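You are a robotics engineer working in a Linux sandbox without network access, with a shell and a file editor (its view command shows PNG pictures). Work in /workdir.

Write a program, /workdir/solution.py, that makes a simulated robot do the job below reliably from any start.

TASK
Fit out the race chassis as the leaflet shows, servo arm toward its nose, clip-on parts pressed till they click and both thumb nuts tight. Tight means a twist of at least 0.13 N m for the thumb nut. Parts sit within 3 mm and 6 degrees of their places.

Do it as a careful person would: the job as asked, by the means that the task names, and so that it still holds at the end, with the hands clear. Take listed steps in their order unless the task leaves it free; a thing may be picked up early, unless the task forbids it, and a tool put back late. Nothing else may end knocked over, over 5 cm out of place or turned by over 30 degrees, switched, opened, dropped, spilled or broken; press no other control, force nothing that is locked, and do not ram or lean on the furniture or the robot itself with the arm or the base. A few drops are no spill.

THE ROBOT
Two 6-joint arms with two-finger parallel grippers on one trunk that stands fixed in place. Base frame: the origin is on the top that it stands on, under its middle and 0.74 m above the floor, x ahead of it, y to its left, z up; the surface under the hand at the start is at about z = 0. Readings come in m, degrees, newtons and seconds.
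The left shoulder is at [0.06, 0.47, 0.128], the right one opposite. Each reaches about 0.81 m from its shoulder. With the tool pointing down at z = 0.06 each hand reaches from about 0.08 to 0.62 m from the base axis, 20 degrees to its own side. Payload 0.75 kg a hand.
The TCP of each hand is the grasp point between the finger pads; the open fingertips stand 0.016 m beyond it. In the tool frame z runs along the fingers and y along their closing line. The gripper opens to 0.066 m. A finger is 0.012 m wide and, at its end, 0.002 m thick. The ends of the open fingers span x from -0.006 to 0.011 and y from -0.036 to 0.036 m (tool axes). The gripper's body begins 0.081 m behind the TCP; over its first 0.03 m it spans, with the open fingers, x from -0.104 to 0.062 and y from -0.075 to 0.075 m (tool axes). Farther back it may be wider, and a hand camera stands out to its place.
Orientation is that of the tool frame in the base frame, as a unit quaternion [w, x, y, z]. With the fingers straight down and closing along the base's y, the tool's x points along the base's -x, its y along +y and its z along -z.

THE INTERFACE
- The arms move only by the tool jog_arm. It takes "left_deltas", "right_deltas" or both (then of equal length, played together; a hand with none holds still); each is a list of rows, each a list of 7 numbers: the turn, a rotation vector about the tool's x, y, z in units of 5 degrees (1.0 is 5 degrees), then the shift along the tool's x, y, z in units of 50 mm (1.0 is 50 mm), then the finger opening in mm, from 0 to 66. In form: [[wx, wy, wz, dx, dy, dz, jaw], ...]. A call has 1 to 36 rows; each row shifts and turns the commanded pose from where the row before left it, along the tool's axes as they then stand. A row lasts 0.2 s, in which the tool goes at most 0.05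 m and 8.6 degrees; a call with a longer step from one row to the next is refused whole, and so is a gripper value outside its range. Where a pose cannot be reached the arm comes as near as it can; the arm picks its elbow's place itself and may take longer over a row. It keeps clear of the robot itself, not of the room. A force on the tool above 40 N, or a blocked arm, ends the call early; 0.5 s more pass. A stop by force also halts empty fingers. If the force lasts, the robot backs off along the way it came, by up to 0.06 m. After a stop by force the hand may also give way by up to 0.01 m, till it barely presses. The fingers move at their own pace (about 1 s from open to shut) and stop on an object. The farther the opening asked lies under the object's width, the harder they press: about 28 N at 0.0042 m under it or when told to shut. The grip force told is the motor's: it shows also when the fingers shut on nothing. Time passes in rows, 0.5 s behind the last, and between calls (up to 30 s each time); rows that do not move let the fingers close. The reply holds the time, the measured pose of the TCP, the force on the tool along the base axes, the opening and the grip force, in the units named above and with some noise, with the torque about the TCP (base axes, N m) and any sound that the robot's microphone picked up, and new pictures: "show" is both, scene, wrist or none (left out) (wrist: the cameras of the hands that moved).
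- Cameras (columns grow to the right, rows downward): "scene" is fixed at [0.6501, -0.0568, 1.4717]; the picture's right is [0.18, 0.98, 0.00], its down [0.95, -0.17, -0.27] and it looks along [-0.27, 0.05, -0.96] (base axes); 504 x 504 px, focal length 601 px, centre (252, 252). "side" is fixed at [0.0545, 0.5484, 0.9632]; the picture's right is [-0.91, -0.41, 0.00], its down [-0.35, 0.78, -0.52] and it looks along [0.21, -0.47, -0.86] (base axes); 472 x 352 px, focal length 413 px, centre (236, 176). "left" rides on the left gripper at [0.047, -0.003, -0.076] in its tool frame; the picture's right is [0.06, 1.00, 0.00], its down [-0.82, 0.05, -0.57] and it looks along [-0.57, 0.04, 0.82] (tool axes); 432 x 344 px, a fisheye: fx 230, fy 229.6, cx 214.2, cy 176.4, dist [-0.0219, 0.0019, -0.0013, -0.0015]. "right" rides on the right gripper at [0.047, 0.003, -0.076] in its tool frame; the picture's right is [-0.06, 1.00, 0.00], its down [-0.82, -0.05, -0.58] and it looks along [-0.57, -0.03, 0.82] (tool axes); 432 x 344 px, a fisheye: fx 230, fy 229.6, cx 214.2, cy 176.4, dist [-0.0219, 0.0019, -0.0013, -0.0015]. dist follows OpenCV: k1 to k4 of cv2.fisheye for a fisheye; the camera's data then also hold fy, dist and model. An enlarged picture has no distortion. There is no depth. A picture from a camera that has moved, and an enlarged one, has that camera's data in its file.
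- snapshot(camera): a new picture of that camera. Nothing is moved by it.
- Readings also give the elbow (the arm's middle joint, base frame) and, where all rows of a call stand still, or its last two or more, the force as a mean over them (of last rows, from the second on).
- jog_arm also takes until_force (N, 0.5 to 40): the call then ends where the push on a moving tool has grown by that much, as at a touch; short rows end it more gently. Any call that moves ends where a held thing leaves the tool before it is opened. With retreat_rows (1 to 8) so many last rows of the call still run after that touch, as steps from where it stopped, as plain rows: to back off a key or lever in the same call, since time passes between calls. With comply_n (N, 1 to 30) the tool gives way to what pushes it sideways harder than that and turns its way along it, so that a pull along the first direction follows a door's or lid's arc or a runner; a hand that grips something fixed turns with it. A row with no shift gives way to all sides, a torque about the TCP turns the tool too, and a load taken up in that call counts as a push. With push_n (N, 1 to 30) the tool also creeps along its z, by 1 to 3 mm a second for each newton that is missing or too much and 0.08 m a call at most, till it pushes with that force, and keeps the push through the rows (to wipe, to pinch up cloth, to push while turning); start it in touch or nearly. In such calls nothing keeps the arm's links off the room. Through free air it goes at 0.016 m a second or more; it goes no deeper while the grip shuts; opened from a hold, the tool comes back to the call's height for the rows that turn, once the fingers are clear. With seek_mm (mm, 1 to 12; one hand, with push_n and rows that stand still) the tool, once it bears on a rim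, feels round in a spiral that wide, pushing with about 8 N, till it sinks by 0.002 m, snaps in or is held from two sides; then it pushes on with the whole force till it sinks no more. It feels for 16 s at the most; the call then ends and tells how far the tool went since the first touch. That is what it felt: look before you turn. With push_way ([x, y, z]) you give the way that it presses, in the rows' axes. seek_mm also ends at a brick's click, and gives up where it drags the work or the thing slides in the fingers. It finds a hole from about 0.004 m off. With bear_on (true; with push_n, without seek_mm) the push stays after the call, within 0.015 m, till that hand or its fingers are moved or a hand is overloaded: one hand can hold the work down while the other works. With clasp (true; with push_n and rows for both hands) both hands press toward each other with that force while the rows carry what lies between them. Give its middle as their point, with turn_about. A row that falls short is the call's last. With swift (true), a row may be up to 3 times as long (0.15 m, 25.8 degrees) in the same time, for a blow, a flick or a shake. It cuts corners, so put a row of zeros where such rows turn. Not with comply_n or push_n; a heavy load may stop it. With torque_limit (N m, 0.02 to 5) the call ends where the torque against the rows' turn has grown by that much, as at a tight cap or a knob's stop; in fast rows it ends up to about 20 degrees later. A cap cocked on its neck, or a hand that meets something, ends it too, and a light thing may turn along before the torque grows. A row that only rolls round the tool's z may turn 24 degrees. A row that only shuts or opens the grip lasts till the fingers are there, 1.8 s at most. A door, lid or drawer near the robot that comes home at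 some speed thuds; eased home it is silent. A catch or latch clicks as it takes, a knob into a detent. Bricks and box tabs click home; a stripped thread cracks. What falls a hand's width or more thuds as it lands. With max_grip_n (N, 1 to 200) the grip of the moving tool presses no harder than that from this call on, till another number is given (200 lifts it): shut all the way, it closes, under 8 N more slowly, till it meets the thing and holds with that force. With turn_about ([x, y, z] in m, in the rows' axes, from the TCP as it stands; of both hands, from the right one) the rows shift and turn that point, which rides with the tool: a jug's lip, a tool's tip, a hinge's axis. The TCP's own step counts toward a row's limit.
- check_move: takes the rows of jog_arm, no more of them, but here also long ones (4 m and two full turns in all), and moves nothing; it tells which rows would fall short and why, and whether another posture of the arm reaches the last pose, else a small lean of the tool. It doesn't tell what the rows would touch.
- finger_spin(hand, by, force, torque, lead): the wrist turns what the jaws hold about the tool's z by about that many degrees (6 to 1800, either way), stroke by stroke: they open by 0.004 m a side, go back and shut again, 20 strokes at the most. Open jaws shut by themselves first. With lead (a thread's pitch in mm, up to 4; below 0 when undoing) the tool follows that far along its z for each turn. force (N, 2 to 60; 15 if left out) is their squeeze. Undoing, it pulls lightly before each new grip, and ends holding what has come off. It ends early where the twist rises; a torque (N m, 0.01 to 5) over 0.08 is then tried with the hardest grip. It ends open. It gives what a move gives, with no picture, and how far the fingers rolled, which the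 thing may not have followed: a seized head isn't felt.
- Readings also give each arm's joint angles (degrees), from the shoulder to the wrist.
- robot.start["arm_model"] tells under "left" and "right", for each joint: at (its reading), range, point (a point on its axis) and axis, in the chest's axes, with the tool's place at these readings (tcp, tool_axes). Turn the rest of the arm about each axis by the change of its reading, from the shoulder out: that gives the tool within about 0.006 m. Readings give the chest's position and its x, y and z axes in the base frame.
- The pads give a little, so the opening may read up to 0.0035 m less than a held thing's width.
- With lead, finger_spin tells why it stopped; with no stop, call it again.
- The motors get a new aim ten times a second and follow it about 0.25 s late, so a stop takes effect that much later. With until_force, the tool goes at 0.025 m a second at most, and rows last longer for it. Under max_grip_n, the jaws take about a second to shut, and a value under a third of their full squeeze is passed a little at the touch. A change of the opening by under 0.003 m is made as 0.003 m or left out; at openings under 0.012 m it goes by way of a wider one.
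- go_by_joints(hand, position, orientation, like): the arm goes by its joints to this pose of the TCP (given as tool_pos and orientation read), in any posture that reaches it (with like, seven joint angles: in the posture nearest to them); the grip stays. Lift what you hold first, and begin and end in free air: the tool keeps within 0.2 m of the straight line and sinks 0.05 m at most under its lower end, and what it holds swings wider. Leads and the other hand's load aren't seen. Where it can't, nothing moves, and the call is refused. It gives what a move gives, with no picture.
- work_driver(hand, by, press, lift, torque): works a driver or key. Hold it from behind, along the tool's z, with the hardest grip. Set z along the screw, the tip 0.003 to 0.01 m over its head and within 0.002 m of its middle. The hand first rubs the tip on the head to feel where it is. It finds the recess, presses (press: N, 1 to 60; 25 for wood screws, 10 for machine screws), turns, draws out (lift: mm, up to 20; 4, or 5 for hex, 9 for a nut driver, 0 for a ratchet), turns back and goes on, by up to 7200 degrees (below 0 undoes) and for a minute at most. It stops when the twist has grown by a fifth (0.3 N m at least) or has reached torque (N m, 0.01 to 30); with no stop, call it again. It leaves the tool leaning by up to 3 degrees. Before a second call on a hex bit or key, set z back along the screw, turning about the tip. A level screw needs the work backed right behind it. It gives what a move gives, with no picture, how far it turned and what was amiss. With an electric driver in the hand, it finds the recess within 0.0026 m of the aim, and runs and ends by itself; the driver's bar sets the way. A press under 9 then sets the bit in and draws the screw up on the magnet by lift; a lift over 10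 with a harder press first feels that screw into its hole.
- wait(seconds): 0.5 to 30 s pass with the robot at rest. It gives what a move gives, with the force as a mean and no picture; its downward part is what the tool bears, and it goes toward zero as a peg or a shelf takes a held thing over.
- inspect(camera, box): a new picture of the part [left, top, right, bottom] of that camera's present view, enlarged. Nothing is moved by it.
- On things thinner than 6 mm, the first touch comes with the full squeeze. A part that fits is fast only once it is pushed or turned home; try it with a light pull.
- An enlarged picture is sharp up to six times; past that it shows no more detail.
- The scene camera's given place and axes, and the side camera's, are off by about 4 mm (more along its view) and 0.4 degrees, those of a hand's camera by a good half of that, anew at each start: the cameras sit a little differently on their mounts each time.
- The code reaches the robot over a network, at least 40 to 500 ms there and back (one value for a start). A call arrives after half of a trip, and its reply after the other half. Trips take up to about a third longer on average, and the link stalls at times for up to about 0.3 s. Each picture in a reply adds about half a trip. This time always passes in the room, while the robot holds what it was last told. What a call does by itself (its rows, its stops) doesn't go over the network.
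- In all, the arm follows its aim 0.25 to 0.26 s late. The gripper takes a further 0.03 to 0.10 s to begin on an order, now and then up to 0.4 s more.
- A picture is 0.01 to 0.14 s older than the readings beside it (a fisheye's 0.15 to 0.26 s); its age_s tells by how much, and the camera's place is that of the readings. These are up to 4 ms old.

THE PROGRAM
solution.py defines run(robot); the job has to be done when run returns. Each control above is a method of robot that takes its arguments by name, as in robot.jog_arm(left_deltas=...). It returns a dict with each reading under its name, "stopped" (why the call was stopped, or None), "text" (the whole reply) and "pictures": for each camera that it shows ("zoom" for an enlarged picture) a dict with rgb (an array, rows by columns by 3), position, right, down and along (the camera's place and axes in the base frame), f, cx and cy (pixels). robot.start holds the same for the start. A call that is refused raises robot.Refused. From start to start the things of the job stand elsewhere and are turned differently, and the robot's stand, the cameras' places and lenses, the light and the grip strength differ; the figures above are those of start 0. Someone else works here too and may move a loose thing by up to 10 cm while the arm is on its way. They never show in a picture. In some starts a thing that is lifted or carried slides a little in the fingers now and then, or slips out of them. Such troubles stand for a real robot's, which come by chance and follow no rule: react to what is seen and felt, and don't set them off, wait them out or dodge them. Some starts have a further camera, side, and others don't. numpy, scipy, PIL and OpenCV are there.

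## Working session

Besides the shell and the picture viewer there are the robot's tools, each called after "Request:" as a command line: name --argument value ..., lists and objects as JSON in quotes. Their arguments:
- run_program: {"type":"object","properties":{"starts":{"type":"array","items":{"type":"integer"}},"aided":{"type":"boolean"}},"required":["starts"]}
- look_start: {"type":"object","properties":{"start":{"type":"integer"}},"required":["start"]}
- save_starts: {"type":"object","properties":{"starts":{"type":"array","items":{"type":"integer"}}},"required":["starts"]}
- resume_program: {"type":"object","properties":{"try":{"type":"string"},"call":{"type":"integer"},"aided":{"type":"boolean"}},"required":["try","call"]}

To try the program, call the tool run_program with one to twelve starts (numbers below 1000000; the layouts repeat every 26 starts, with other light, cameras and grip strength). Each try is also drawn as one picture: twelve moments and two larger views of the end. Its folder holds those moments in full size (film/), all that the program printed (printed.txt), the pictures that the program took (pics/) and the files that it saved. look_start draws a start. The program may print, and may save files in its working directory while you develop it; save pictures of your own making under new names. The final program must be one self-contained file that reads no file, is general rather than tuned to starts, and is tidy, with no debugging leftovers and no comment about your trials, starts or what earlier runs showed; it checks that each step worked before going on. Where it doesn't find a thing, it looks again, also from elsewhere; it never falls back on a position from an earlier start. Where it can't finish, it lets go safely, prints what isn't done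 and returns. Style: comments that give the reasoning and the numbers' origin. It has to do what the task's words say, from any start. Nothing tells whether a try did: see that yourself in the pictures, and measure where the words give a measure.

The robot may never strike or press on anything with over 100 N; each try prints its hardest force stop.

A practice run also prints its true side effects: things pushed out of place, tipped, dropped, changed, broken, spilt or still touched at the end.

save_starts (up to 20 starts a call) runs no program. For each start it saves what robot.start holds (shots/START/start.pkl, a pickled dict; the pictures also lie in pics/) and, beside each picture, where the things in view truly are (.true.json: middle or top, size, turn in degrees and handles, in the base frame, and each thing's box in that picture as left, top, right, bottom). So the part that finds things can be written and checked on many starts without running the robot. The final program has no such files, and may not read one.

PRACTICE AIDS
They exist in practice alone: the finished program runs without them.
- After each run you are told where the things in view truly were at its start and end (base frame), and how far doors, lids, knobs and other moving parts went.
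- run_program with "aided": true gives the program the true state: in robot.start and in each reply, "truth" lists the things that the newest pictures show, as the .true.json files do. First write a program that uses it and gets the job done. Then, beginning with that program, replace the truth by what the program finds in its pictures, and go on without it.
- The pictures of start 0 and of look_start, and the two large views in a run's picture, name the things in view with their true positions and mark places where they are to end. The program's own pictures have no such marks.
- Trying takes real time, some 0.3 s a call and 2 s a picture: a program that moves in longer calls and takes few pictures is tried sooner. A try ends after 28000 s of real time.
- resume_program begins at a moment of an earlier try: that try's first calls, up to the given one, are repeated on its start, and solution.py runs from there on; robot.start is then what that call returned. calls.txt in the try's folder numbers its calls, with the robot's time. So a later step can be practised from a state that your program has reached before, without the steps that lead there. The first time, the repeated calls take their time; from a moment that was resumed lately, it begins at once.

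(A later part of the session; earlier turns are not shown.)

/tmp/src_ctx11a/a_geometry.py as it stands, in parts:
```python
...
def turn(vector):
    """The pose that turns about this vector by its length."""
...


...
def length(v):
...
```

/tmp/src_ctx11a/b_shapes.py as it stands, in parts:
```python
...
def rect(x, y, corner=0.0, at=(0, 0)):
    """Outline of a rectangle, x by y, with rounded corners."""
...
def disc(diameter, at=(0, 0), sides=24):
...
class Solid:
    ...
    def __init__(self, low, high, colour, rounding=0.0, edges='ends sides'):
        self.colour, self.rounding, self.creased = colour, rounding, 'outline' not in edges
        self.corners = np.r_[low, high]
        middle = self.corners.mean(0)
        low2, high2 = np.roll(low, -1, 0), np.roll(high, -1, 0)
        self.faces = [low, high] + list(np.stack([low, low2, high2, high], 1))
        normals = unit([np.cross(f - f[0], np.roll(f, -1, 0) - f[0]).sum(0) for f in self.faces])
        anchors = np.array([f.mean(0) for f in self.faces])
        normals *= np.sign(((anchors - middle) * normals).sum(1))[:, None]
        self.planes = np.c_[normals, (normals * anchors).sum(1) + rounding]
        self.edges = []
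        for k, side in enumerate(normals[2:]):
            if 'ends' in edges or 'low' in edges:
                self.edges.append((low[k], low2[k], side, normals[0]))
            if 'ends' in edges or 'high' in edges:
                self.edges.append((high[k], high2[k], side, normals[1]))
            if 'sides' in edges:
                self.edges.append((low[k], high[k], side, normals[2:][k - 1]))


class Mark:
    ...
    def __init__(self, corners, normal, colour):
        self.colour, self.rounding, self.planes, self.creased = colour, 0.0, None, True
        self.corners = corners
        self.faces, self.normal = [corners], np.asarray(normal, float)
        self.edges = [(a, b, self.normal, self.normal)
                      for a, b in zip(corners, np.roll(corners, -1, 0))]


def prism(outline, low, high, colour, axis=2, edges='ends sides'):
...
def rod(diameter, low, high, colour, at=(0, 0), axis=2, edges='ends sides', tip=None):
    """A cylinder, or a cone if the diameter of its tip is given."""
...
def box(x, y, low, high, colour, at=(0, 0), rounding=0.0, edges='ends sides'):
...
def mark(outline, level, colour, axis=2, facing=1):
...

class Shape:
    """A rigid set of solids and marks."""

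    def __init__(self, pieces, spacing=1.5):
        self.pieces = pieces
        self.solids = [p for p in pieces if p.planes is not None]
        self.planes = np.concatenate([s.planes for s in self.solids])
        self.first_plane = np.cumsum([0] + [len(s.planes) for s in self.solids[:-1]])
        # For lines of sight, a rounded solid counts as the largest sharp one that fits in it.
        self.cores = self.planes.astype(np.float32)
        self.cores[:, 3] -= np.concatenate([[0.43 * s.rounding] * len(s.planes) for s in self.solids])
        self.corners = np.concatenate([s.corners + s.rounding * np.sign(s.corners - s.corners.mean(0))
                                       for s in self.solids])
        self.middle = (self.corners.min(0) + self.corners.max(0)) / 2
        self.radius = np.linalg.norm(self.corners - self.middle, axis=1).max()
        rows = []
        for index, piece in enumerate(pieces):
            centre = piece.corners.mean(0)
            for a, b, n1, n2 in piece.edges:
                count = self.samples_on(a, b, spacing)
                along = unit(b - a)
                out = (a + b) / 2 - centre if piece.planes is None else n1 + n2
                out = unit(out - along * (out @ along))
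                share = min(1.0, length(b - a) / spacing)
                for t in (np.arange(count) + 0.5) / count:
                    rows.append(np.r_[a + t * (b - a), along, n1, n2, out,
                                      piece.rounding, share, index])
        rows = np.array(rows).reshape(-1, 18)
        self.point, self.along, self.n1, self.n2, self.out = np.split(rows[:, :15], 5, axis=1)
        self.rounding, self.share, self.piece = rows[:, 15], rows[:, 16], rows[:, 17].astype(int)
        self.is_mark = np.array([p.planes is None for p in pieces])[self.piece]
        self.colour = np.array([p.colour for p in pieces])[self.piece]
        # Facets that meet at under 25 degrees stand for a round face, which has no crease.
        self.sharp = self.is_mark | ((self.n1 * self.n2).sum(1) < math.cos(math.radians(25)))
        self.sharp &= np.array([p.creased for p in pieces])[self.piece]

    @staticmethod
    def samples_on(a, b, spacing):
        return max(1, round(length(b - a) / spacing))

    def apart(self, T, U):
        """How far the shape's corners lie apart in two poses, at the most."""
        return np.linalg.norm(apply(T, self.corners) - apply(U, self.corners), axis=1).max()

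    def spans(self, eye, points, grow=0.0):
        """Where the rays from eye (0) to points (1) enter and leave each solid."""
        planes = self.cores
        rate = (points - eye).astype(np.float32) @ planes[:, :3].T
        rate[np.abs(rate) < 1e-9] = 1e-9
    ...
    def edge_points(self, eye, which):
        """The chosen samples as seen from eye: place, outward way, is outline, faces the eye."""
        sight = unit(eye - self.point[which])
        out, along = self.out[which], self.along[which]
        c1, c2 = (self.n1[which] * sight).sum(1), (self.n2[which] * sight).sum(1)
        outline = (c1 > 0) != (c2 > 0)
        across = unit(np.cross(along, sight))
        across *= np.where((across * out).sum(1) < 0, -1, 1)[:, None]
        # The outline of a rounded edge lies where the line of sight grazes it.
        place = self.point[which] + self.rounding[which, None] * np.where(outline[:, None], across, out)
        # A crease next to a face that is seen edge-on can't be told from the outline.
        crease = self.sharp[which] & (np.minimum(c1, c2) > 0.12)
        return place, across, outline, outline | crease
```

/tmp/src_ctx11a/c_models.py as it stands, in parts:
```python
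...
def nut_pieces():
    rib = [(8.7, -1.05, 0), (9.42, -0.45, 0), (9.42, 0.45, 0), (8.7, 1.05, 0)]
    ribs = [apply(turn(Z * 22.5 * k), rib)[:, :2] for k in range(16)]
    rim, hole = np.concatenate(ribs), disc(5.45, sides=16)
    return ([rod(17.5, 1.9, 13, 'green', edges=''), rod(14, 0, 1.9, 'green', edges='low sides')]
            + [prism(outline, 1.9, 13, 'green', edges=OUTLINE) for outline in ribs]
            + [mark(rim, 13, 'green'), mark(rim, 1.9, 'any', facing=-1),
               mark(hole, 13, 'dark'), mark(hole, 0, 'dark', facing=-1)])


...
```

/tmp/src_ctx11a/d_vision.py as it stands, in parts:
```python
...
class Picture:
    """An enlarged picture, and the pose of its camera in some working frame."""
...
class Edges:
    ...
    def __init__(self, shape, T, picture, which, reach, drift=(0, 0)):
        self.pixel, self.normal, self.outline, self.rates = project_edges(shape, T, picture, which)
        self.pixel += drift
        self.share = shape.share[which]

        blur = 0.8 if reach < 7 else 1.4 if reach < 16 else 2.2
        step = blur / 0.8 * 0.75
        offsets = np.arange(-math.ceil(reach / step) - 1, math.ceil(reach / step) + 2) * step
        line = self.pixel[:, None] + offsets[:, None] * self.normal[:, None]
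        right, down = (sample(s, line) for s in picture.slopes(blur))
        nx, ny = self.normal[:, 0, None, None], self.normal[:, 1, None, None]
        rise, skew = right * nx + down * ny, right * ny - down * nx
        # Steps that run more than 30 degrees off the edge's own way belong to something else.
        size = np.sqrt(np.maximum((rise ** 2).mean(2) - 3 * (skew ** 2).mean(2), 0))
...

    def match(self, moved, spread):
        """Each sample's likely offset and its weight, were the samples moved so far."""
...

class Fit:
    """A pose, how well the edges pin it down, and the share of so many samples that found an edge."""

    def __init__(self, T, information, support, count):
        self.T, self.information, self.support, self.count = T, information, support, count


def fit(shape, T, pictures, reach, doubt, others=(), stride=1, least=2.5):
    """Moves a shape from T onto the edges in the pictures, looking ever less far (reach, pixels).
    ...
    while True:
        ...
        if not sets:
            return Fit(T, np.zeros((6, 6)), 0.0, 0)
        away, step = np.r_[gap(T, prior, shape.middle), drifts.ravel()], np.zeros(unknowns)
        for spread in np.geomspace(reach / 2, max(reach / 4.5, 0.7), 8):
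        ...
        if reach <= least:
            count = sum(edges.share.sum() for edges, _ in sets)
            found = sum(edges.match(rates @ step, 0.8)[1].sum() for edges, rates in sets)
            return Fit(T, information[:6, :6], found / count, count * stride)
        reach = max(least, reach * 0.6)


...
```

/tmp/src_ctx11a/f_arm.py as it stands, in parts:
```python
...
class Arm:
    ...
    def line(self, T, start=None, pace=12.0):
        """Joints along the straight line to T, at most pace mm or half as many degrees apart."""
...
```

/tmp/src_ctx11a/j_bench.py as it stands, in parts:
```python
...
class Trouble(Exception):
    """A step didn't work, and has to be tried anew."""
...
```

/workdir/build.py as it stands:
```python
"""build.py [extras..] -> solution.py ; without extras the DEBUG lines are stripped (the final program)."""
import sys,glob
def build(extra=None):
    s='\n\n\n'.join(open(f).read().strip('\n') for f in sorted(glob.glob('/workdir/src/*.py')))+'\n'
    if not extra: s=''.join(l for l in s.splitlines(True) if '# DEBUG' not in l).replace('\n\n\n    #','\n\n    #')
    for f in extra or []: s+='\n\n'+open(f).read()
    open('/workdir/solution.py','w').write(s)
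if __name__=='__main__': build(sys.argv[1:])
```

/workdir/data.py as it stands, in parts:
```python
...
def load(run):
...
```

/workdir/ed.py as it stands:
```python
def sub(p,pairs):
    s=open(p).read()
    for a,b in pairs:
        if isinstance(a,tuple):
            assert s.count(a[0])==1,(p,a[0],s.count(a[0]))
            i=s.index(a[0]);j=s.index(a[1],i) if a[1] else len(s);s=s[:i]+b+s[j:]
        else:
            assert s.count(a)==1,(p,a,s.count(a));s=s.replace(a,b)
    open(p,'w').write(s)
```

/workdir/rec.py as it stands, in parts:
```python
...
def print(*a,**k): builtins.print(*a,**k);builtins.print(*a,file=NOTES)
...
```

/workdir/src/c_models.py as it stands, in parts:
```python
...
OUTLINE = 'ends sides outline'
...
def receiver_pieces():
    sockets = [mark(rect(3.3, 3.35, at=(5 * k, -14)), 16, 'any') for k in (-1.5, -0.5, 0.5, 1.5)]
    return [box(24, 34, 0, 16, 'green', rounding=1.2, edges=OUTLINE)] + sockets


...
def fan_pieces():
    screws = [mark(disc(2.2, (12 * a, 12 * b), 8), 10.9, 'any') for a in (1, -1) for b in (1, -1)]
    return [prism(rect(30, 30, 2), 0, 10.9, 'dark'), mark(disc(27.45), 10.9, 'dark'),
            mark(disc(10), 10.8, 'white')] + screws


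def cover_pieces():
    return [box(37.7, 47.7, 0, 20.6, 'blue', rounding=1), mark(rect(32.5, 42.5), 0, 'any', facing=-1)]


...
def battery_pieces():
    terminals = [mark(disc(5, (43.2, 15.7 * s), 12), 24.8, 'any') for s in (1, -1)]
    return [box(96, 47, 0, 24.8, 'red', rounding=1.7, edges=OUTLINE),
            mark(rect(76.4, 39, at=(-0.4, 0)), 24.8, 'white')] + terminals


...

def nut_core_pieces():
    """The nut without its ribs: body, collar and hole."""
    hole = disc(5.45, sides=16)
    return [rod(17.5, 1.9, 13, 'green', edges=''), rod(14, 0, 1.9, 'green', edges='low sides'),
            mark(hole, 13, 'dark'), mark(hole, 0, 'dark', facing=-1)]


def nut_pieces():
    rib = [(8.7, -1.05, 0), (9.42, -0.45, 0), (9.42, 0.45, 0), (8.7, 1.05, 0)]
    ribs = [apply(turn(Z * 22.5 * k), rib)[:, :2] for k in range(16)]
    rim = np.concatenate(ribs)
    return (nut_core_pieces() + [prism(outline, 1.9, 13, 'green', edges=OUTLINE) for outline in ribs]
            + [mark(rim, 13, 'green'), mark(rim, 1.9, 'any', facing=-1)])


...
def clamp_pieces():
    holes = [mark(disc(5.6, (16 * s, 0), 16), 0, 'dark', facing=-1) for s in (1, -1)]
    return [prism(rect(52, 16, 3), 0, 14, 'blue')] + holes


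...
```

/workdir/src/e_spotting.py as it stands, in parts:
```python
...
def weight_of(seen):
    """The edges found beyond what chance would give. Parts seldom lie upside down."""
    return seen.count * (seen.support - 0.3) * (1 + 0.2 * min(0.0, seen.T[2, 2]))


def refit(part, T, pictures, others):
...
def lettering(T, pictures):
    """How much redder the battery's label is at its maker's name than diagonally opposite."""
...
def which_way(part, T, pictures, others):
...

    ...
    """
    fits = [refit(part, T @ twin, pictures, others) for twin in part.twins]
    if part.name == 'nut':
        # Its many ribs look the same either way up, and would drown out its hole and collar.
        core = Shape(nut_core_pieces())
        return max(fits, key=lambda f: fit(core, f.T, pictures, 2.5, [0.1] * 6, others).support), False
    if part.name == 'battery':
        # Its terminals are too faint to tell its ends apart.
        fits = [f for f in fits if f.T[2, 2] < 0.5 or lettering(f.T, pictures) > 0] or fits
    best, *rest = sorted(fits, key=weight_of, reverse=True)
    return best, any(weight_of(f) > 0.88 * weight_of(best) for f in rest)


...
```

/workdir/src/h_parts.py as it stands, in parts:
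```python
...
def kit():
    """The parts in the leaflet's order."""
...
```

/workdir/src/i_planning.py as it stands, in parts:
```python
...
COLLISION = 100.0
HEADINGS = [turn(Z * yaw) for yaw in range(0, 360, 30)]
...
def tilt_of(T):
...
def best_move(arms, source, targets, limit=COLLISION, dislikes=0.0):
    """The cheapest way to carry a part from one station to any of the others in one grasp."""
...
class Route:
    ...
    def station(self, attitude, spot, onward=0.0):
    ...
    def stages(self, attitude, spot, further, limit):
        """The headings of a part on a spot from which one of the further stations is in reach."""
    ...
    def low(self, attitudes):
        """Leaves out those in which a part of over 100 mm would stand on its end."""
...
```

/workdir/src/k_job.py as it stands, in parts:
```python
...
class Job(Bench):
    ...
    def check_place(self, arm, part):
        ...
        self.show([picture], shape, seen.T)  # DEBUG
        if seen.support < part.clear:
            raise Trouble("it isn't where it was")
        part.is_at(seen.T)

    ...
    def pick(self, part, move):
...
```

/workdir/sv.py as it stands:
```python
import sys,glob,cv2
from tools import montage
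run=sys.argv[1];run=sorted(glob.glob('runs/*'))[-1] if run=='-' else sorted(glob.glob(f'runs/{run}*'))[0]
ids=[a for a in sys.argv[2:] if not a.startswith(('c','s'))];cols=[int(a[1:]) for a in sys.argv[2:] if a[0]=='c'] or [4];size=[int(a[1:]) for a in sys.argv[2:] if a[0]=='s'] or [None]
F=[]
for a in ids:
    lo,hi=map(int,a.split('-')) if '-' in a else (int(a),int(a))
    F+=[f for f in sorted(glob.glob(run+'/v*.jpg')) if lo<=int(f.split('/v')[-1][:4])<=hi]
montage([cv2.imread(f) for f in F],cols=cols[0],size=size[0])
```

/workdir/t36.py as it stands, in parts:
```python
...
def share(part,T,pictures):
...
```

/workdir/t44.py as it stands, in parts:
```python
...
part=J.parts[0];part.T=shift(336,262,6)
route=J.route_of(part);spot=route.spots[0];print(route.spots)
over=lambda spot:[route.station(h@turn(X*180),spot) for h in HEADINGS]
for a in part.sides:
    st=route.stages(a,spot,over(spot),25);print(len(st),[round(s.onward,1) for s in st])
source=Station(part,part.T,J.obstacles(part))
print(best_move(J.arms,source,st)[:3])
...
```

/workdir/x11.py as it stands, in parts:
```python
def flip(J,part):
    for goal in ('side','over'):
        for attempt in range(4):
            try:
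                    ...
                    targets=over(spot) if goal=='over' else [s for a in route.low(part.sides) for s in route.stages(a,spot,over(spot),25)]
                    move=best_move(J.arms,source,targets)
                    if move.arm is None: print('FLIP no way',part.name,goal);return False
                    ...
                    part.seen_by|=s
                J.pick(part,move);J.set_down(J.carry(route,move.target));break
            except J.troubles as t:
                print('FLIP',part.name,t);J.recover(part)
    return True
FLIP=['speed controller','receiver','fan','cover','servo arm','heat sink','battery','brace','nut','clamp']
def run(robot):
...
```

```bash
cd /workdir; export OMP_NUM_THREADS=1 OPENBLAS_NUM_THREADS=1; python - <<'E'
from ed import sub
sub('x11.py',[('''                    spot=route.spots[0]
                    targets=over(spot) if goal=='over' else [s for a in route.low(part.sides) for s in route.stages(a,spot,over(spot),25)]
''','''                    overs=[s for spot in route.spots for s in over(spot)]
                    targets=overs if goal=='over' else [s for spot in route.spots for a in route.low(part.sides) for s in route.stages(a,spot,overs,25)]
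''')])
sub('t44.py',[('''source=Station''','''overs=[s for spot in route.spots for s in over(spot)];st=[s for spot in route.spots for a in route.low(part.sides) for s in route.stages(a,spot,overs,25)];print(len(st))
source=Station''')])
E
time python t44.py; python build.py rec.py x11.py
```

```text
[(np.float64(124.0), 0), (np.float64(134.0), 100), (np.float64(134.0), -100), (np.float64(149.0), -200)]
1 [np.float64(9.7)]
1 [np.float64(9.7)]
38
(np.float64(14.278766260600271), <dev.Arm object at 0x7f3bf20ec980>, np.int64(332))
[[  1.    0.    0.  124. ]
 [  0.   -1.   -0.    0. ]
 [  0.    0.   -1.   21.4]
 [  0.    0.    0.    1. ]]
real	0m16.321s
user	0m15.935s
sys	0m0.380s
```

Request:
run_program --starts '[18]'

```text
start 18: the program ran to its end; ended at 2175 s after 839 calls; force stops 0; side effects: none; picture: runs/053_start18/film.png
truly, at the start (base frame, m): steering servo middle [0.209, 0.362, 0.028], turned 81.0 degrees; radio receiver middle [0.209, 0.317, 0.014], turned -86.0 degrees; speed controller middle [0.336, 0.262, 0.017], turned -178.0 degrees; brushless motor middle [0.188, -0.375, 0.024], turned -90.0 degrees; race battery middle [0.202, -0.31, 0.019], turned -101.0 degrees; battery brace middle [0.449, -0.36, 0.014], turned 83.0 degrees; buggy wing middle [0.365, -0.292, 0.02], turned -90.0 degrees; servo arm middle [0.285, 0.266, 0.013], turned -151.0 degrees; receiver cover middle [0.288, 0.378, 0.016], turned 101.0 degrees; cooling fan middle [0.359, 0.371, 0.012], turned -161.0 degrees; heat sink middle [0.261, -0.422, 0.019], turned -123.0 degrees; thumb nut middle [0.461, 0.235, 0.013], turned 97.0 degrees; thumb nut middle [0.436, 0.32, 0.013], turned -119.0 degrees; wing clamp middle [0.22, 0.265, 0.013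], turned 52.0 degrees; race chassis middle [0.325, -0.015, 0.052], turned -90.0 degrees; set-up jig middle [0.325, -0.004, 0.007], turned -90.0 degrees
truly, at the end (base frame, m): steering servo middle [0.325, 0.098, 0.05], turned -90.0 degrees; radio receiver middle [0.296, 0.054, 0.036], turned -91.0 degrees; speed controller middle [0.353, 0.054, 0.039], turned -90.0 degrees; brushless motor middle [0.319, -0.076, 0.046], turned -90.0 degrees; race battery middle [0.202, -0.309, 0.019], turned -102.0 degrees; battery brace middle [0.449, -0.359, 0.014], turned 82.0 degrees; buggy wing middle [0.365, -0.291, 0.02], turned -90.0 degrees; servo arm middle [0.335, 0.106, 0.074], turned -90.0 degrees; receiver cover middle [0.296, 0.054, 0.039], turned 90.0 degrees; cooling fan middle [0.353, 0.054, 0.053], turned 179.0 degrees; heat sink middle [0.148, 0.196, 0.014], turned -30.0 degrees; thumb nut middle [0.461, 0.235, 0.013], turned 97.0 degrees; thumb nut middle [0.436, 0.32, 0.013], turned -119.0 degrees; wing clamp middle [0.221, 0.264, 0.013], turned 52.0 degrees; sensor plug middle [0.234, 0.485, 0.006], turned 90.0 degrees; sensor plug middle [0.234, 0.527, 0.006], turned 90.0 degrees
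FLIP no way receiver side
receiver: it isn't where it was; trying again
FLIP no way cover over
FLIP no way servo arm over
FLIP heat sink it isn't where it was
FLIP heat sink it isn't where it was
FLIP heat sink it isn't where it was
FLIP heat sink it isn't where it was
Traceback (most recent call last):
  File "solution.py", line 2468, in do
    self.fit_part(left[0])
    ~~~~~~~~~~~~~^^^^^^^^^
  File "solution.py", line 2556, in new
    J.note('FLIPPED',part.name);part.last_seen=apply(part.T,part.shape.middle);part.T=None;part.dropped=True
                                               ~~~~~^^^^^^^^^^^^^^^^^^^^^^^^^^
  File "solution.py", line 50, in apply
    return np.asarray(points, float) @ T[:3, :3].T + T[:3, 3]
                                       ~^^^^^^^^
TypeError: 'NoneType' object is not subscriptable
Not done: 'NoneType' object is not subscriptable; not fitted: heat sink, battery, brace, nut, nut, wing, clamp
cpu 435 calls 840
```

```bash
cd /workdir; grep -E "FLIP|identify|way|plan|trying|colour|sits|spot" runs/053_start18/notes.txt | sed -n '44,400p' | cut -c1-170
```

```text
[119]    way 0.78 False 0.3 91.93
[119] spot grey [ 450.55 -359.7    15.  ] 4161 True 0.59
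[126] identify ['brace', 'motor'] brace 0.79 [ 449.77 -357.36   15.37] 0.64
[126]    colour 0.99 0.9
[126]    way 0.79 False 0.64 172.5
[126] spot grey [ 194.46 -377.03   15.  ] 3234 True 0.37
[132] identify ['motor'] motor 0.81 [ 189.06 -372.29   21.33] 1.04
[132]    colour 0.64 0.6
[132]    way 0.81 False 1.04 -0.02
[132] spot yellow [ 372.1  -290.05   15.  ] 4705 True 0.59
[137] identify ['wing'] wing 0.76 [ 364.7  -289.15   21.99] 0.2
[137]    colour 0.46 0.5
[137]    way 0.76 False 0.2 0.32
[170] identify ['speed controller'] speed controller 0.78 [149.05 201.38  18.4 ] 89.9
[170]    colour 0.6 0.3
[170]    way 0.78 False 89.9 110.24
[179] identify ['speed controller'] speed controller 0.71 [149.27 202.28  17.44] 89.61
[179]    colour 0.77 0.3
[179]    way 0.7 False 89.62 110.14
[202] FLIPPED speed controller
[212] spot grey [124.99  11.91  15.  ] 1787 True 0.55
[219] identify ['speed controller'] speed controller 0.69 [123.17   6.53  18.4 ] 116.72
[219]    colour 0.88 0.3
[219]    way 0.69 False 116.76 1.2
[219] plan speed controller right stage 90 13.17 pad [ 0.  0. 12.] w 37 ground -3.27 tilts 31.77 5.0
[228] identify ['speed controller'] speed controller 0.8 [123.9    6.    21.08] 118.01
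[228]    colour 0.44 0.3
[228]    way 0.8 False 117.85 0.56
[228] plan speed controller right stage 90 13.67 pad [ 0.  0. 12.] w 37 ground 0.28 tilts 32.85 5.0
[250] plan speed controller right stage 20 8.02 pad [ 0.  0. 12.] w 37 ground 0.0 tilts 35.0 35.0
[258] identify ['speed controller'] speed controller 0.53 [124.86   2.34  14.19] 77.87
[258]    colour 0.48 0.3
[258]    way 0.74 False 89.64 -110.27
[258] plan speed controller right stage 20 7.99 pad [ 0.  0. 12.] w 37 ground -2.78 tilts 34.64 35.0
[281] plan speed controller left seat 0.3 pad [ 0.  0. 12.] w 40 ground 0.0 tilts 0.0 0.36
[290] identify ['speed controller'] speed controller 0.76 [132.15  -1.44   8.48] 0.74
[290]    colour 0.36 0.3
[290]    way 0.76 False 0.74 88.96
[290] plan speed controller left seat 0.3 pad [ 0.  0. 12.] w 37 ground -2.57 tilts 0.74 0.36
[326] sits 0.36 -0.47 0.73
FLIP no way receiver side
[330] plan receiver left seat 0.68 pad [ 0.   0.  11.5] w 24 ground -1.11 tilts 0.32 0.23
receiver: it isn't where it was; trying again
[339] spot green [297.03 312.33  15.  ] 942 True 0.14
[343] identify ['receiver'] receiver 0.82 [297.39 312.5   13.49] 1.11
[343]    colour 0.91 0.8
[343]    way 0.82 False 1.17 -0.83
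[343] plan receiver left seat 0.68 pad [ 0.   0.  11.5] w 34 ground -0.89 tilts 1.17 0.23
[376] sits 0.24 -0.92 0.66
[380] plan servo left seat 0.4 pad [ 0.  0. 27.] w 20 ground -1.05 tilts 0.74 0.13
[417] sits 1.45 -1.62 2.76
[452] identify ['fan'] fan 0.77 [149.58 201.14  13.8 ] 89.85
[452]    colour 0.97 0.9
[452]    way 0.77 False 89.85 110.13
[461] identify ['fan'] fan 0.75 [149.97 201.19  13.46] 90.31
[461]    colour 0.97 0.9
[461]    way 0.75 False 90.31 -23.52
[486] FLIPPED fan
[496] spot grey [ 146.08 -205.92   15.  ] 1311 True 0.33
[503] identify ['fan'] fan 0.83 [ 147.33 -200.04    4.29] 0.41
[503]    colour 0.9 0.9
[503]    way 0.83 False 0.4 29.05
[503] plan fan right seat 3.25 pad [0.  0.  9.5] w 30 ground -1.31 tilts 19.66 19.96
[540] sits 0.93 1.21 0.69
[555] sits 0.66 0.09 0.67
FLIP no way cover over
[581] plan cover left seat 0.09 pad [ 0.  0. 11.] w 37.7 ground 0.0 tilts 5.0 5.17
[588] identify ['cover'] cover 0.78 [133.62 -98.58  10.12] 1.23
[588]    colour 0.98 0.9
[588]    way 0.78 False 1.23 179.16
[588] plan cover left seat 0.09 pad [ 0.  0. 11.] w 37.7 ground -0.82 tilts 4.32 5.17
[627] sits 1.45 0.41 1.66
[640] sits 0.7 0.56 1.18
FLIP no way servo arm over
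[667] plan servo arm left seat 0.48 pad [0.  0.  6.5] w 16.0 ground 0.0 tilts 5.0 5.3
[674] identify ['servo arm'] servo arm 0.8 [133.36 -98.76   4.79] 0.4
[674]    colour 0.96 0.9
[674]    way 0.8 False 0.4 -0.37
[674] plan servo arm left seat 0.49 pad [0.  0.  6.5] w 16.0 ground -1.84 tilts 4.94 5.3
[706] sits 1.4 -1.63 1.36
[710] plan motor right seat 1.77 pad [ 0.   0.  17.5] w 36 ground -2.98 tilts 3.97 4.65
[746] sits 0.39 -2.08 0.57
[779] identify ['heat sink'] heat sink 0.62 [148.69 198.47  12.4 ] 90.14
[779]    colour 0.98 0.8
[779]    way 0.62 False 90.14 -90.39
FLIP heat sink it isn't where it was
[789] spot purple [148.73 197.45  15.  ] 1847 True 0.21
[796] identify ['heat sink'] heat sink 0.62 [148.62 198.55  12.54] 90.05
[796]    colour 0.98 0.8
[796]    way 0.62 False 90.05 -90.47
FLIP heat sink it isn't where it was
[806] spot purple [148.84 197.57  15.  ] 1852 True 0.21
[813] identify ['heat sink'] heat sink 0.62 [148.97 198.58  12.43] 90.17
[813]    colour 0.99 0.8
[813]    way 0.62 False 90.17 -90.28
FLIP heat sink it isn't where it was
[823] spot purple [148.74 197.82  15.  ] 1846 True 0.21
[830] identify ['heat sink'] heat sink 0.62 [148.81 198.49  12.38] 90.1
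[830]    colour 0.98 0.8
[830]    way 0.62 False 90.09 -90.41
FLIP heat sink it isn't where it was
[837] FLIPPED heat sink
```

```bash
cd /workdir; grep -E "hover" runs/053_start18/notes.txt | tail -4; sed -n '/^\[179\]/,/^\[212\]/p' runs/053_start18/notes.txt | cut -c1-150; ls runs/053_start18/v0{18,19,20,21,45,46,47,48,49,50,77,78,80}*.jpg | xargs -n1 basename | tr '\n' ' '
```

```text
[783] hover 0.46 [ 0.09  0.05 -0.01 -0.88 -0.87  0.93]
[800] hover 0.49 [ 0.08 -0.06  0.05 -0.94 -0.67  0.74]
[817] hover 0.49 [ 0.14  0.06 -0.02 -0.86 -0.73  0.69]
[834] hover 0.48 [ 0.11 -0.05 -0.05 -1.08 -0.75  1.03]
[179] identify ['speed controller'] speed controller 0.71 [149.27 202.28  17.44] 89.61
[179]    colour 0.77 0.3
[179]    way 0.7 False 89.62 110.14
[183] hover 0.76 [-0.52  0.31  0.26  0.6   0.17  0.65]
[189] at grasp [-0.03 -0.16  0.2  -0.38 -0.15 -0.65]
[191] width 36.2 37 32.3
[193] in hand 0.78 [-0.04 26.36  0.12  4.18 -0.16  8.9 ] SLID 36.2
[197] in hand 0.69 [ 0.24 -0.03  0.02 -0.21 -0.12  0.67]  36.2
[199] set down [-0.48  0.08  0.39 -0.   -0.9  -7.4 ]
[202] FLIPPED speed controller
[212] spot grey [124.99  11.91  15.  ] 1787 True 0.55
v0183.jpg v0193.jpg v0197.jpg v0212.jpg v0218.jpg v0219.jpg v0451.jpg v0452.jpg v0460.jpg v0461.jpg v0466.jpg v0477.jpg v0481.jpg v0496.jpg v0502.jpg v0503.jpg v0507.jpg v0778.jpg v0779.jpg v0783.jpg v0789.jpg v0800.jpg v0806.jpg ls: cannot access 'runs/053_start18/v020*.jpg': No such file or directory
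```

```bash
cd /workdir; python sv.py 053_start18 183 193 197 218 452 461 466 481 502 778 779 783 c4 s350
```

```text
(no output)
```

View /workdir/pics/m.png

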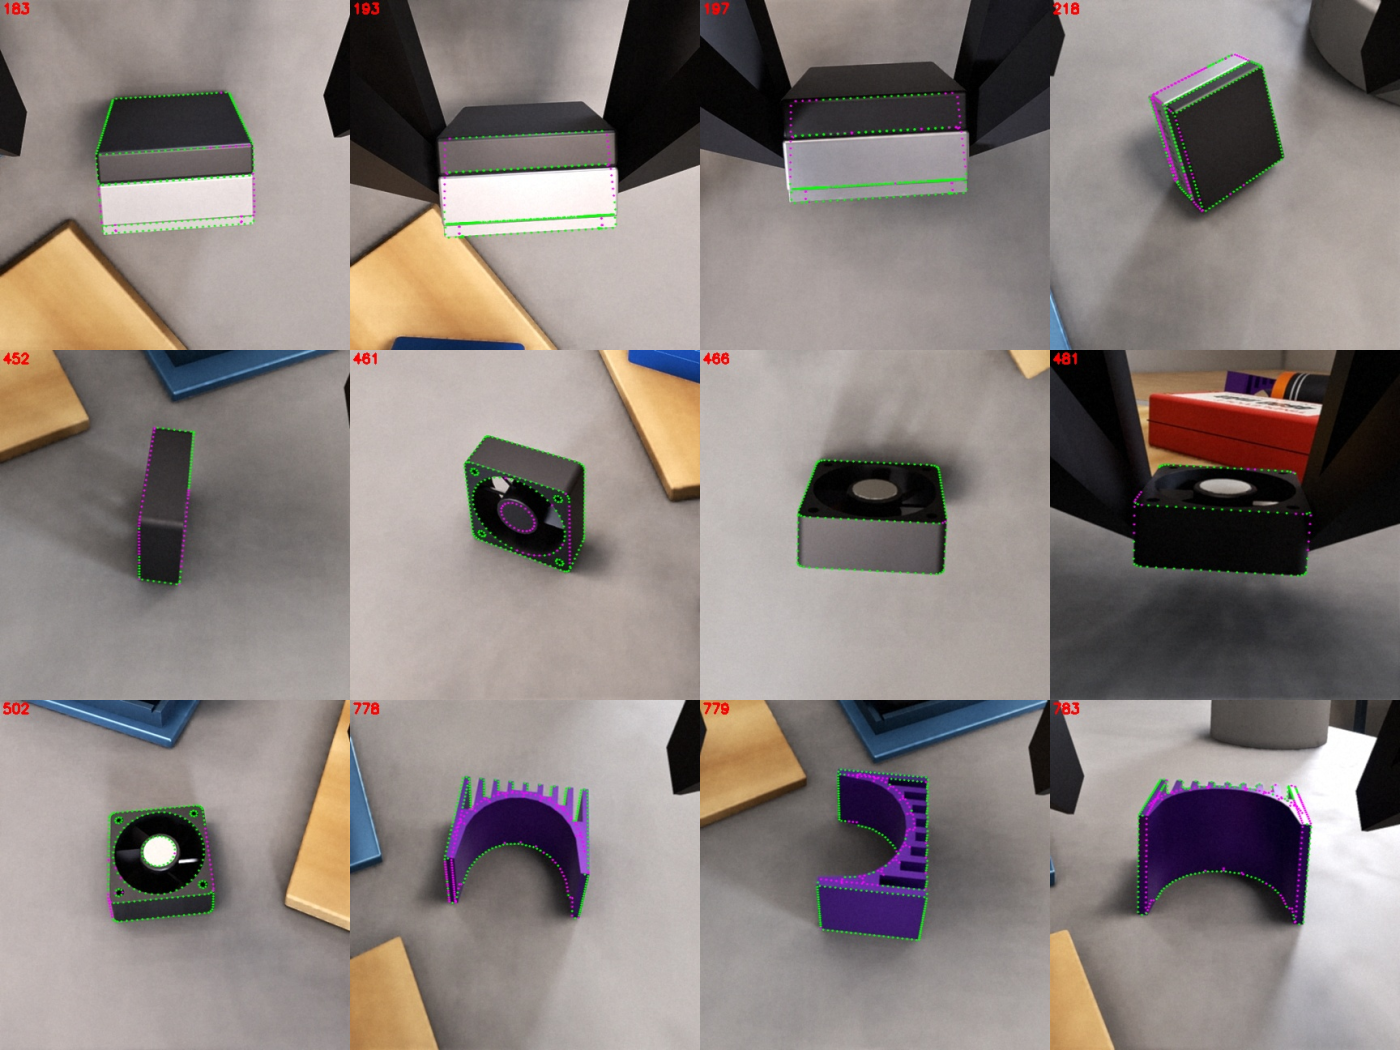

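```bash
cd /workdir; export OMP_NUM_THREADS=1 OPENBLAS_NUM_THREADS=1; cat runs/0[345]*/notes.txt | grep " hover " | awk '{print $3}' | sort -n | awk '$1<0.56' | tr '\n' ' '; python - <<'E'
from ed import sub
sub('src/b_shapes.py',[
('''        self.colour, self.rounding, self.creased = colour, rounding, 'outline' not in edges
''','''        self.colour, self.rounding, self.creased, self.tells = colour, rounding, 'outline' not in edges, False
'''),
('''        self.corners = corners
        self.faces''','''        self.corners, self.tells = corners, False
        self.faces'''),
('''class Shape:
    """A rigid set of solids and marks."""

    def __init__(self, pieces, spacing=1.5):
        self.pieces = pieces
''','''def telling(*pieces):
    """The small pieces by which alone one can tell which way round a part lies."""
    for piece in pieces:
        piece.tells = True
    return list(pieces)


class Shape:
    """A rigid set of solids and marks."""

    def __init__(self, pieces, spacing=1.5):
'''),
('''                count = self.samples_on(a, b, spacing)
''','''                count = max(1, round(length(b - a) / spacing))
'''),
('''    @staticmethod
    def samples_on(a, b, spacing):
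        return max(1, round(length(b - a) / spacing))

''',''),
('''        self.colour = np.array([p.colour for p in pieces])[self.piece]
''','''        self.colour = np.array([p.colour for p in pieces])[self.piece]
        self.tells = np.array([p.tells for p in pieces])[self.piece]
'''),
('''        # A crease next to a face that is seen edge-on can't be told from the outline.
        crease = self.sharp[which] & (np.minimum(c1, c2) > 0.12)
''','''        # A crease next to a face that is seen edge-on (7 degrees) can't be told from the outline,
        # and the marks on such a face (17 degrees) run into one line.
        crease = self.sharp[which] & (np.minimum(c1, c2) > np.where(self.is_mark[which], 0.3, 0.12))
''')])
sub('src/d_vision.py',[
('''        self.share = shape.share[which]

''','''        self.share, self.tells = shape.share[which], shape.tells[which]

'''),
('''class Fit:
    """A pose, how well the edges pin it down, and the share of so many samples that found an edge."""

    def __init__(self, T, information, support, count):
        self.T, self.information, self.support, self.count = T, information, support, count
''','''# A pose, how well the edges pin it down, the share of so many samples that found an edge, and
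# how many more of the telling ones did than by chance.
Fit = collections.namedtuple('Fit', 'T information support count told')
CHANCE = 0.3
'''),
('''            return Fit(T, np.zeros((6, 6)), 0.0, 0)
''','''            return Fit(T, np.zeros((6, 6)), 0.0, 0, 0.0)
'''),
('''            count = sum(edges.share.sum() for edges, _ in sets)
            found = sum(edges.match(rates @ step, 0.8)[1].sum() for edges, rates in sets)
            return Fit(T, information[:6, :6], found / count, count * stride)
''','''            found, share, tells = np.hstack([(edges.match(rates @ step, 0.8)[1], edges.share, edges.tells)
                                             for edges, rates in sets])
            return Fit(T, information[:6, :6], found.sum() / share.sum(), share.sum() * stride,
                       (found - CHANCE * share) @ tells * stride)
''')])
sub('src/c_models.py',[('''def nut_core_pieces():
    """The nut without its ribs: body, collar and hole."""
    hole = disc(5.45, sides=16)
    return [rod(17.5, 1.9, 13, 'green', edges=''), rod(14, 0, 1.9, 'green', edges='low sides'),
            mark(hole, 13, 'dark'), mark(hole, 0, 'dark', facing=-1)]


''',''),('''    rim = np.concatenate(ribs)
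    return (nut_core_pieces() + [prism(outline, 1.9, 13, 'green', edges=OUTLINE) for outline in ribs]
            + [mark(rim, 13, 'green'), mark(rim, 1.9, 'any', facing=-1)])
''','''    rim, hole = np.concatenate(ribs), disc(5.45, sides=16)
    return ([rod(17.5, 1.9, 13, 'green', edges=''), mark(rim, 13, 'green'), mark(rim, 1.9, 'any', facing=-1)]
            + [prism(outline, 1.9, 13, 'green', edges=OUTLINE) for outline in ribs]
            + telling(rod(14, 0, 1.9, 'green', edges='low sides'),
                      mark(hole, 13, 'dark'), mark(hole, 0, 'dark', facing=-1)))
'''),
('''edges=OUTLINE)] + sockets''','''edges=OUTLINE)] + telling(*sockets)'''),
('''    screws = [mark(disc(2.2, (12 * a, 12 * b), 8), 10.9, 'any') for a in (1, -1) for b in (1, -1)]
    return [prism(rect(30, 30, 2), 0, 10.9, 'dark'), mark(disc(27.45), 10.9, 'dark'),
            mark(disc(10), 10.8, 'white')] + screws
''','''    pieces = [prism(rect(30, 30, 2), 0, 10.9, 'dark')] + telling(mark(disc(10), 10.8, 'white'))
    for level, facing in [(10.9, 1), (0, -1)]:
        pieces.append(mark(disc(27.45), level, 'dark', facing=facing))
        pieces += [mark(disc(2.2, at, 8), level, 'any', facing=facing) for at in rect(24, 24)]
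    return pieces
'''),
('''    return [box(37.7, 47.7, 0, 20.6, 'blue', rounding=1), mark(rect(32.5, 42.5), 0, 'any', facing=-1)]
''','''    mouth = mark(rect(32.5, 42.5), 0, 'any', facing=-1)
    return [box(37.7, 47.7, 0, 20.6, 'blue', rounding=1)] + telling(mouth)
'''),
('''    return [box(96, 47, 0, 24.8, 'red', rounding=1.7, edges=OUTLINE),
            mark(rect(76.4, 39, at=(-0.4, 0)), 24.8, 'white')] + terminals
''','''    label = mark(rect(76.4, 39, at=(-0.4, 0)), 24.8, 'white')
    return [box(96, 47, 0, 24.8, 'red', rounding=1.7, edges=OUTLINE)] + terminals + telling(label)
'''),
('''14, 'blue')] + holes''','''14, 'blue')] + telling(*holes)''')])
sub('src/e_spotting.py',[('''    if part.name == 'nut':
        # Its many ribs look the same either way up, and would drown out its hole and collar.
        core = Shape(nut_core_pieces())
        return max(fits, key=lambda f: fit(core, f.T, pictures, 2.5, [0.1] * 6, others).support), False
''',''),('''    best, *rest = sorted(fits, key=weight_of, reverse=True)
    return best, any(weight_of(f) > 0.88 * weight_of(best) for f in rest)
''','''    # The many edges that are the same every way round would drown out the few that tell.
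    scores = [f.count * (f.support - CHANCE) + 3 * f.told for f in fits]
    best = fits[np.argmax(scores)]
    return best, sum(score > max(scores) - 0.12 * weight_of(best) for score in scores) > 1
'''),('(seen.support - 0.3)','(seen.support - CHANCE)')])
sub('src/k_job.py',[('''        if seen.support < part.clear:
            raise Trouble("it isn't where it was")''','''        if seen.support < 0.85 * part.clear:
            raise Trouble("it isn't where it was")''')])
E
cat > t45.py <<'E'
from dev import *
parts={p.name:p for p in kit()};res={}
for f in sorted(glob.glob('runs/0[345]*/kept.pkl')):
    run=f.split('/')[1];K=pickle.load(open(f,'rb'));n={}
    for e in K:
        if e[1]=='identify':
            part=parts[e[6]];n[e[6]]=n.get(e[6],0)+1
            if n[e[6]]>(4 if '053' in run else 2): continue
            pics=[Picture(d,d['frame']) for d in e[5]][:2];T=e[7]
            fits=[refit(part,T@t,pics,[]) for t in part.twins]
            if max(x.support for x in fits)<part.clear or len(fits)<2: continue
            if part.name=='battery': fits = [f for f in fits if f.T[2, 2] < 0.5 or lettering(f.T, pics) > 0] or fits
            sc=np.array([x.count*(x.support-CHANCE)+3*x.told for x in fits]);o=np.argsort(-sc);old=int(np.argmax([weight_of(x) for x in fits]))
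            m=(sc[o[0]]-sc[o[1]])/weight_of(fits[o[0]]) if len(o)>1 else 9
            res.setdefault(part.name,[]).append(m)
            if m<0.2 or old!=o[0] or tilt_of(fits[o[0]].T)>100: print(run,e[0],part.name,'margin %.2f'%m,'CHANGED' if old!=o[0] else '',[(round(tilt_of(fits[i].T)),round(sc[i]),round(float(fits[i].told))) for i in o[:3]],flush=True)
for k,v in res.items(): print(k,len(v),np.round(np.percentile(v,[0,5,50]),2))
E
time timeout 570 python t45.py
```

```text
0.01 0.02 0.02 0.02 0.03 0.04 0.04 0.05 0.11 0.18 0.21 0.32 0.36 0.37 0.46 0.48 0.49 0.49 0.49 0.49 0.5 0.5 0.5 0.52 0.52 0.54 0.54 0.54 0.54 0.54 0.54 0.55 0.55 0.55 0.55 030_start27 141 motor margin 0.14  [(6, 428, 0), (8, 370, 0)]
030_start28 72 wing margin 0.17  [(1, 928, 0), (174, 769, 0), (168, 441, 0)]
030_start28 126 brace margin 0.06  [(20, 97, 0), (155, 91, 0), (56, 82, 0)]
030_start30 67 wing margin 0.19  [(0, 924, 0), (178, 753, 0), (167, 422, 0)]
030_start30 129 brace margin 0.19  [(1, 285, 0), (179, 231, 0), (118, 124, 0)]
030_start31 112 speed controller margin 0.06  [(23, 187, 0), (176, 176, 0), (43, 172, 0)]
030_start31 133 motor margin 0.14  [(8, 437, 0), (4, 375, 0)]
030_start31 144 wing margin 0.00  [(6, 766, 0), (145, 765, 0), (173, 728, 0)]
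030_start36 144 wing margin 0.10  [(1, 812, 0), (178, 731, 0), (169, 550, 0)]
030_start37 67 wing margin 0.14  [(1, 779, 0), (178, 670, 0), (153, 652, 0)]
030_start37 107 clamp margin 0.18  [(90, 204, 8), (90, 171, 0), (3, 78, 0)]
030_start37 1040 wing margin 0.20  [(1, 1062, 0), (177, 854, 0), (152, 547, 0)]
032_start24 133 motor margin 0.16  [(0, 473, 0), (5, 396, 0)]
032_start27 132 motor margin 0.19  [(3, 448, 0), (3, 363, 0)]
032_start3 123 servo margin 0.18  [(0, 341, 0), (0, 280, 0), (180, 186, 0)]
032_start31 120 motor margin 0.16  [(1, 445, 0), (4, 376, 0)]
032_start31 131 wing margin 0.01  [(6, 786, 0), (144, 775, 0), (173, 727, 0)]
032_start37 67 wing margin 0.14  [(1, 787, 0), (178, 674, 0), (153, 651, 0)]
032_start37 105 clamp margin 0.18  [(90, 203, 8), (90, 170, 0), (3, 80, 0)]
032_start37 614 brace margin 0.24  [(112, 206, 0), (68, 160, 0), (153, 97, 0)]
032_start8 125 servo margin 0.19  [(0, 315, 0), (1, 255, 0), (179, 154, 0)]
032_start8 138 wing margin 0.06  [(1, 873, 0), (178, 822, 0), (151, 641, 0)]
043_start57 79 wing margin 0.12  [(6, 782, 0), (173, 689, 0), (35, 605, 0)]
043_start57 135 motor margin 0.15  [(12, 422, 0), (14, 357, 0)]
043_start62 129 motor margin 0.17  [(9, 397, 0), (6, 329, 0)]
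043_start62 140 wing margin 0.11  [(1, 787, 0), (178, 699, 0), (170, 499, 0)]
043_start64 73 wing margin 0.02  [(1, 949, 0), (174, 926, 0), (153, 639, 0)]
043_start65 67 wing margin 0.15  [(2, 821, 0), (176, 698, 0), (13, 571, 0)]
043_start66 72 wing margin 0.14  [(1, 835, 0), (178, 722, 0), (151, 635, 0)]
043_start72 135 wing margin 0.12  [(2, 779, 0), (172, 685, 0), (150, 600, 0)]
043_start73 131 wing margin 0.13  [(1, 870, 0), (173, 759, 0), (167, 497, 0)]
043_start74 71 wing margin 0.10  [(1, 1025, 0), (174, 918, 0), (168, 444, 0)]
043_start78 67 wing margin 0.11  [(1, 805, 0), (178, 713, 0), (151, 522, 0)]
043_start78 112 servo margin 0.18  [(0, 358, 0), (0, 295, 0), (180, 183, 0)]
044_start102 108 servo margin 0.17  [(1, 268, 0), (1, 222, 0), (179, 132, 0)]
044_start102 123 wing margin 0.16  [(1, 884, 0), (178, 740, 0), (171, 477, 0)]
044_start102 129 motor margin 0.18  [(6, 418, 0), (9, 343, 0)]
044_start79 121 servo margin 0.20  [(0, 292, 0), (0, 235, 0), (177, 147, 0)]
044_start79 127 motor margin 0.16  [(6, 450, 0), (2, 377, 0)]
044_start81 137 motor margin 0.16  [(14, 326, 0), (16, 274, 0)]
044_start81 143 brace margin 0.17  [(2, 256, 0), (163, 213, 0), (78, 86, 0)]
044_start82 128 brace margin 0.18  [(1, 287, 0), (179, 235, 0), (117, 126, 0)]
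044_start86 71 wing margin 0.08  [(2, 919, 0), (177, 842, 0), (152, 655, 0)]
044_start86 966 wing margin 0.19  [(5, 977, 0), (174, 789, 0), (144, 763, 0)]
044_start87 118 servo margin 0.17  [(13, 278, 0), (13, 232, 0), (157, 22, 0)]
044_start89 71 wing margin 0.13  [(1, 824, 0), (178, 718, 0), (151, 598, 0)]
050_start101 120 servo margin 0.13  [(1, 291, 0), (1, 252, 0), (179, 129, 0)]
050_start103 115 servo margin 0.19  [(13, 296, 0), (13, 241, 0), (167, 139, 0)]
050_start103 147 wing margin 0.16  [(1, 788, 0), (178, 661, 0), (150, 576, 0)]
050_start112 76 wing margin 0.09  [(2, 954, 0), (177, 869, 0), (149, 662, 0)]
050_start128 132 motor margin 0.14  [(6, 483, 0), (4, 414, 0)]
050_start93 126 wing margin 0.05  [(2, 843, 0), (174, 800, 0), (168, 591, 0)]
050_start93 138 servo margin 0.18  [(0, 270, 0), (0, 222, 0), (180, 142, 0)]
050_start94 138 motor margin 0.12  [(3, 429, 0), (8, 375, 0)]
050_start94 142 brace margin 0.20  [(0, 299, 0), (179, 240, 0), (117, 140, 0)]
050_start95 75 wing margin 0.11  [(2, 861, 0), (176, 764, 0), (168, 531, 0)]
050_start95 130 brace margin 0.15  [(3, 272, 0), (162, 231, 0), (78, 115, 0)]
050_start96 71 wing margin 0.14  [(0, 850, 0), (174, 734, 0), (173, 496, 0)]
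050_start96 128 motor margin 0.16  [(6, 465, 0), (3, 392, 0)]
050_start96 134 brace margin 0.20  [(1, 283, 0), (178, 228, 0), (115, 90, 0)]
050_start97 129 wing margin 0.14  [(1, 937, 0), (173, 807, 0), (167, 450, 0)]
050_start97 133 brace margin 0.19  [(5, 258, 0), (176, 209, 0), (80, 83, 0)]
051_start93 43 nut margin 1.47  [(180, 142, 19), (1, 43, -5)]
051_start93 74 nut margin 1.39  [(180, 133, 17), (1, 42, -6)]
052_start18 112 servo margin 0.18  [(1, 271, 0), (1, 222, 0), (179, 124, 0)]
052_start18 128 brace margin 0.15  [(1, 272, 0), (178, 230, 0), (114, 128, 0)]
052_start18 139 wing margin 0.18  [(0, 965, 0), (177, 794, 0), (168, 576, 0)]
052_start18 796 wing margin 0.06  [(1, 841, 0), (176, 787, 0), (152, 737, 0)]
053_start18 110 servo margin 0.20  [(1, 266, 0), (1, 214, 0), (179, 118, 0)]
053_start18 126 brace margin 0.16  [(1, 275, 0), (178, 231, 0), (114, 122, 0)]
053_start18 137 wing margin 0.19  [(0, 962, 0), (176, 782, 0), (168, 591, 0)]
053_start18 219 speed controller margin 0.70  [(117, 252, 0), (146, 91, 0), (27, -130, 0)]
heat sink 48 [0.67 0.68 0.73]
wing 45 [0.   0.03 0.15]
receiver 48 [0.87 0.93 1.12]
cover 45 [0.61 0.83 1.21]
clamp 76 [0.18 0.28 0.34]
nut 86 [0.84 0.93 1.1 ]
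servo arm 49 [0.68 0.73 0.81]
fan 51 [0.24 0.4  0.43]
speed controller 47 [0.06 0.67 0.76]
servo 39 [0.13 0.17 0.26]
battery 45 [1.55 1.6  1.74]
motor 41 [0.12 0.14 0.76]
brace 46 [0.06 0.15 0.26]
real	1m50.561s
user	1m43.047s
sys	0m4.608s
```

```bash
cd /workdir; export OMP_NUM_THREADS=1 OPENBLAS_NUM_THREADS=1; python - <<'E'
from ed import sub
sub('src/e_spotting.py',[('''    scores = [f.count * (f.support - CHANCE) + 3 * f.told for f in fits]
''','''    scores = [weight_of(f) + 6 * f.told for f in fits]
''')])
sub('t45.py',[("x.count*(x.support-CHANCE)+3*x.told","weight_of(x)+6*x.told"),("if m<0.2 or","if m<0.12 or '053' in run and part.name=='fan' or")])
sub('x11.py',[("""    return True
FLIP=['speed controller','receiver','fan','cover','servo arm','heat sink','battery','brace','nut','clamp']""","""    return part.T is not None
FLIP=['receiver','fan','cover','servo arm','heat sink','battery','nut','clamp']"""),
("""                    targets=overs if goal=='over' else""","""                    targets=overs+[route.station(h@turn(X*d),spot,1) for h in HEADINGS for spot in route.spots for d in (160,200)] if goal=='over' else"""),
("""overs,25)]""","""overs,25)] or [route.station(h@a,spot) for spot in route.spots for a in route.low(part.sides) for h in HEADINGS]"""),
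("for goal in ('side','over'):","for goal in ('side','over'):\n        failed=[]"),
("move=best_move(J.arms,source,targets)","move=best_move(J.arms,source,targets,COLLISION,sum(3.0*(np.linalg.norm(part.grasps[:,:3,:3]-part.grasps[k,:3,:3],axis=(1,2))<0.5) for k in failed))"),
("J.pick(part,move);","failed.append(move.grasp);J.pick(part,move);")])
E
time timeout 570 python t45.py;python build.py rec.py x11.py
```

```text
030_start31 112 speed controller margin 0.08  [(23, 187, 0), (43, 172, 0), (176, 141, 0)]
032_start37 614 brace margin 0.16  [(112, 191, 0), (68, 160, 0), (153, 79, 0)]
051_start93 43 nut margin 2.31  [(180, 182, 19), (1, 26, -5)]
051_start93 74 nut margin 2.19  [(180, 168, 17), (1, 23, -6)]
053_start18 114 fan margin 0.97  [(0, 373, 25), (180, 157, 0)]
053_start18 219 speed controller margin 0.67  [(117, 229, 0), (146, 76, 0), (27, -130, 0)]
053_start18 452 fan margin 0.58  [(90, 203, 11), (90, 125, 0)]
053_start18 461 fan margin 0.43  [(90, 197, 0), (90, 113, -12)]
053_start18 503 fan margin 1.01  [(0, 362, 25), (180, 148, 0)]
heat sink 48 [0.73 0.75 0.78]
wing 45 [0.13 0.22 0.31]
receiver 48 [1.69 1.78 2.11]
cover 45 [1.06 1.3  2.24]
clamp 76 [0.28 0.31 0.57]
nut 86 [1.41 1.74 2.04]
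servo arm 49 [0.75 0.79 0.84]
fan 51 [0.43 0.87 0.93]
speed controller 47 [0.08 0.66 0.8 ]
servo 39 [0.13 0.17 0.26]
battery 45 [2.81 2.89 3.15]
motor 41 [0.12 0.14 0.76]
brace 46 [0.16 0.31 0.4 ]
real	2m5.373s
user	1m57.170s
sys	0m4.242s
```

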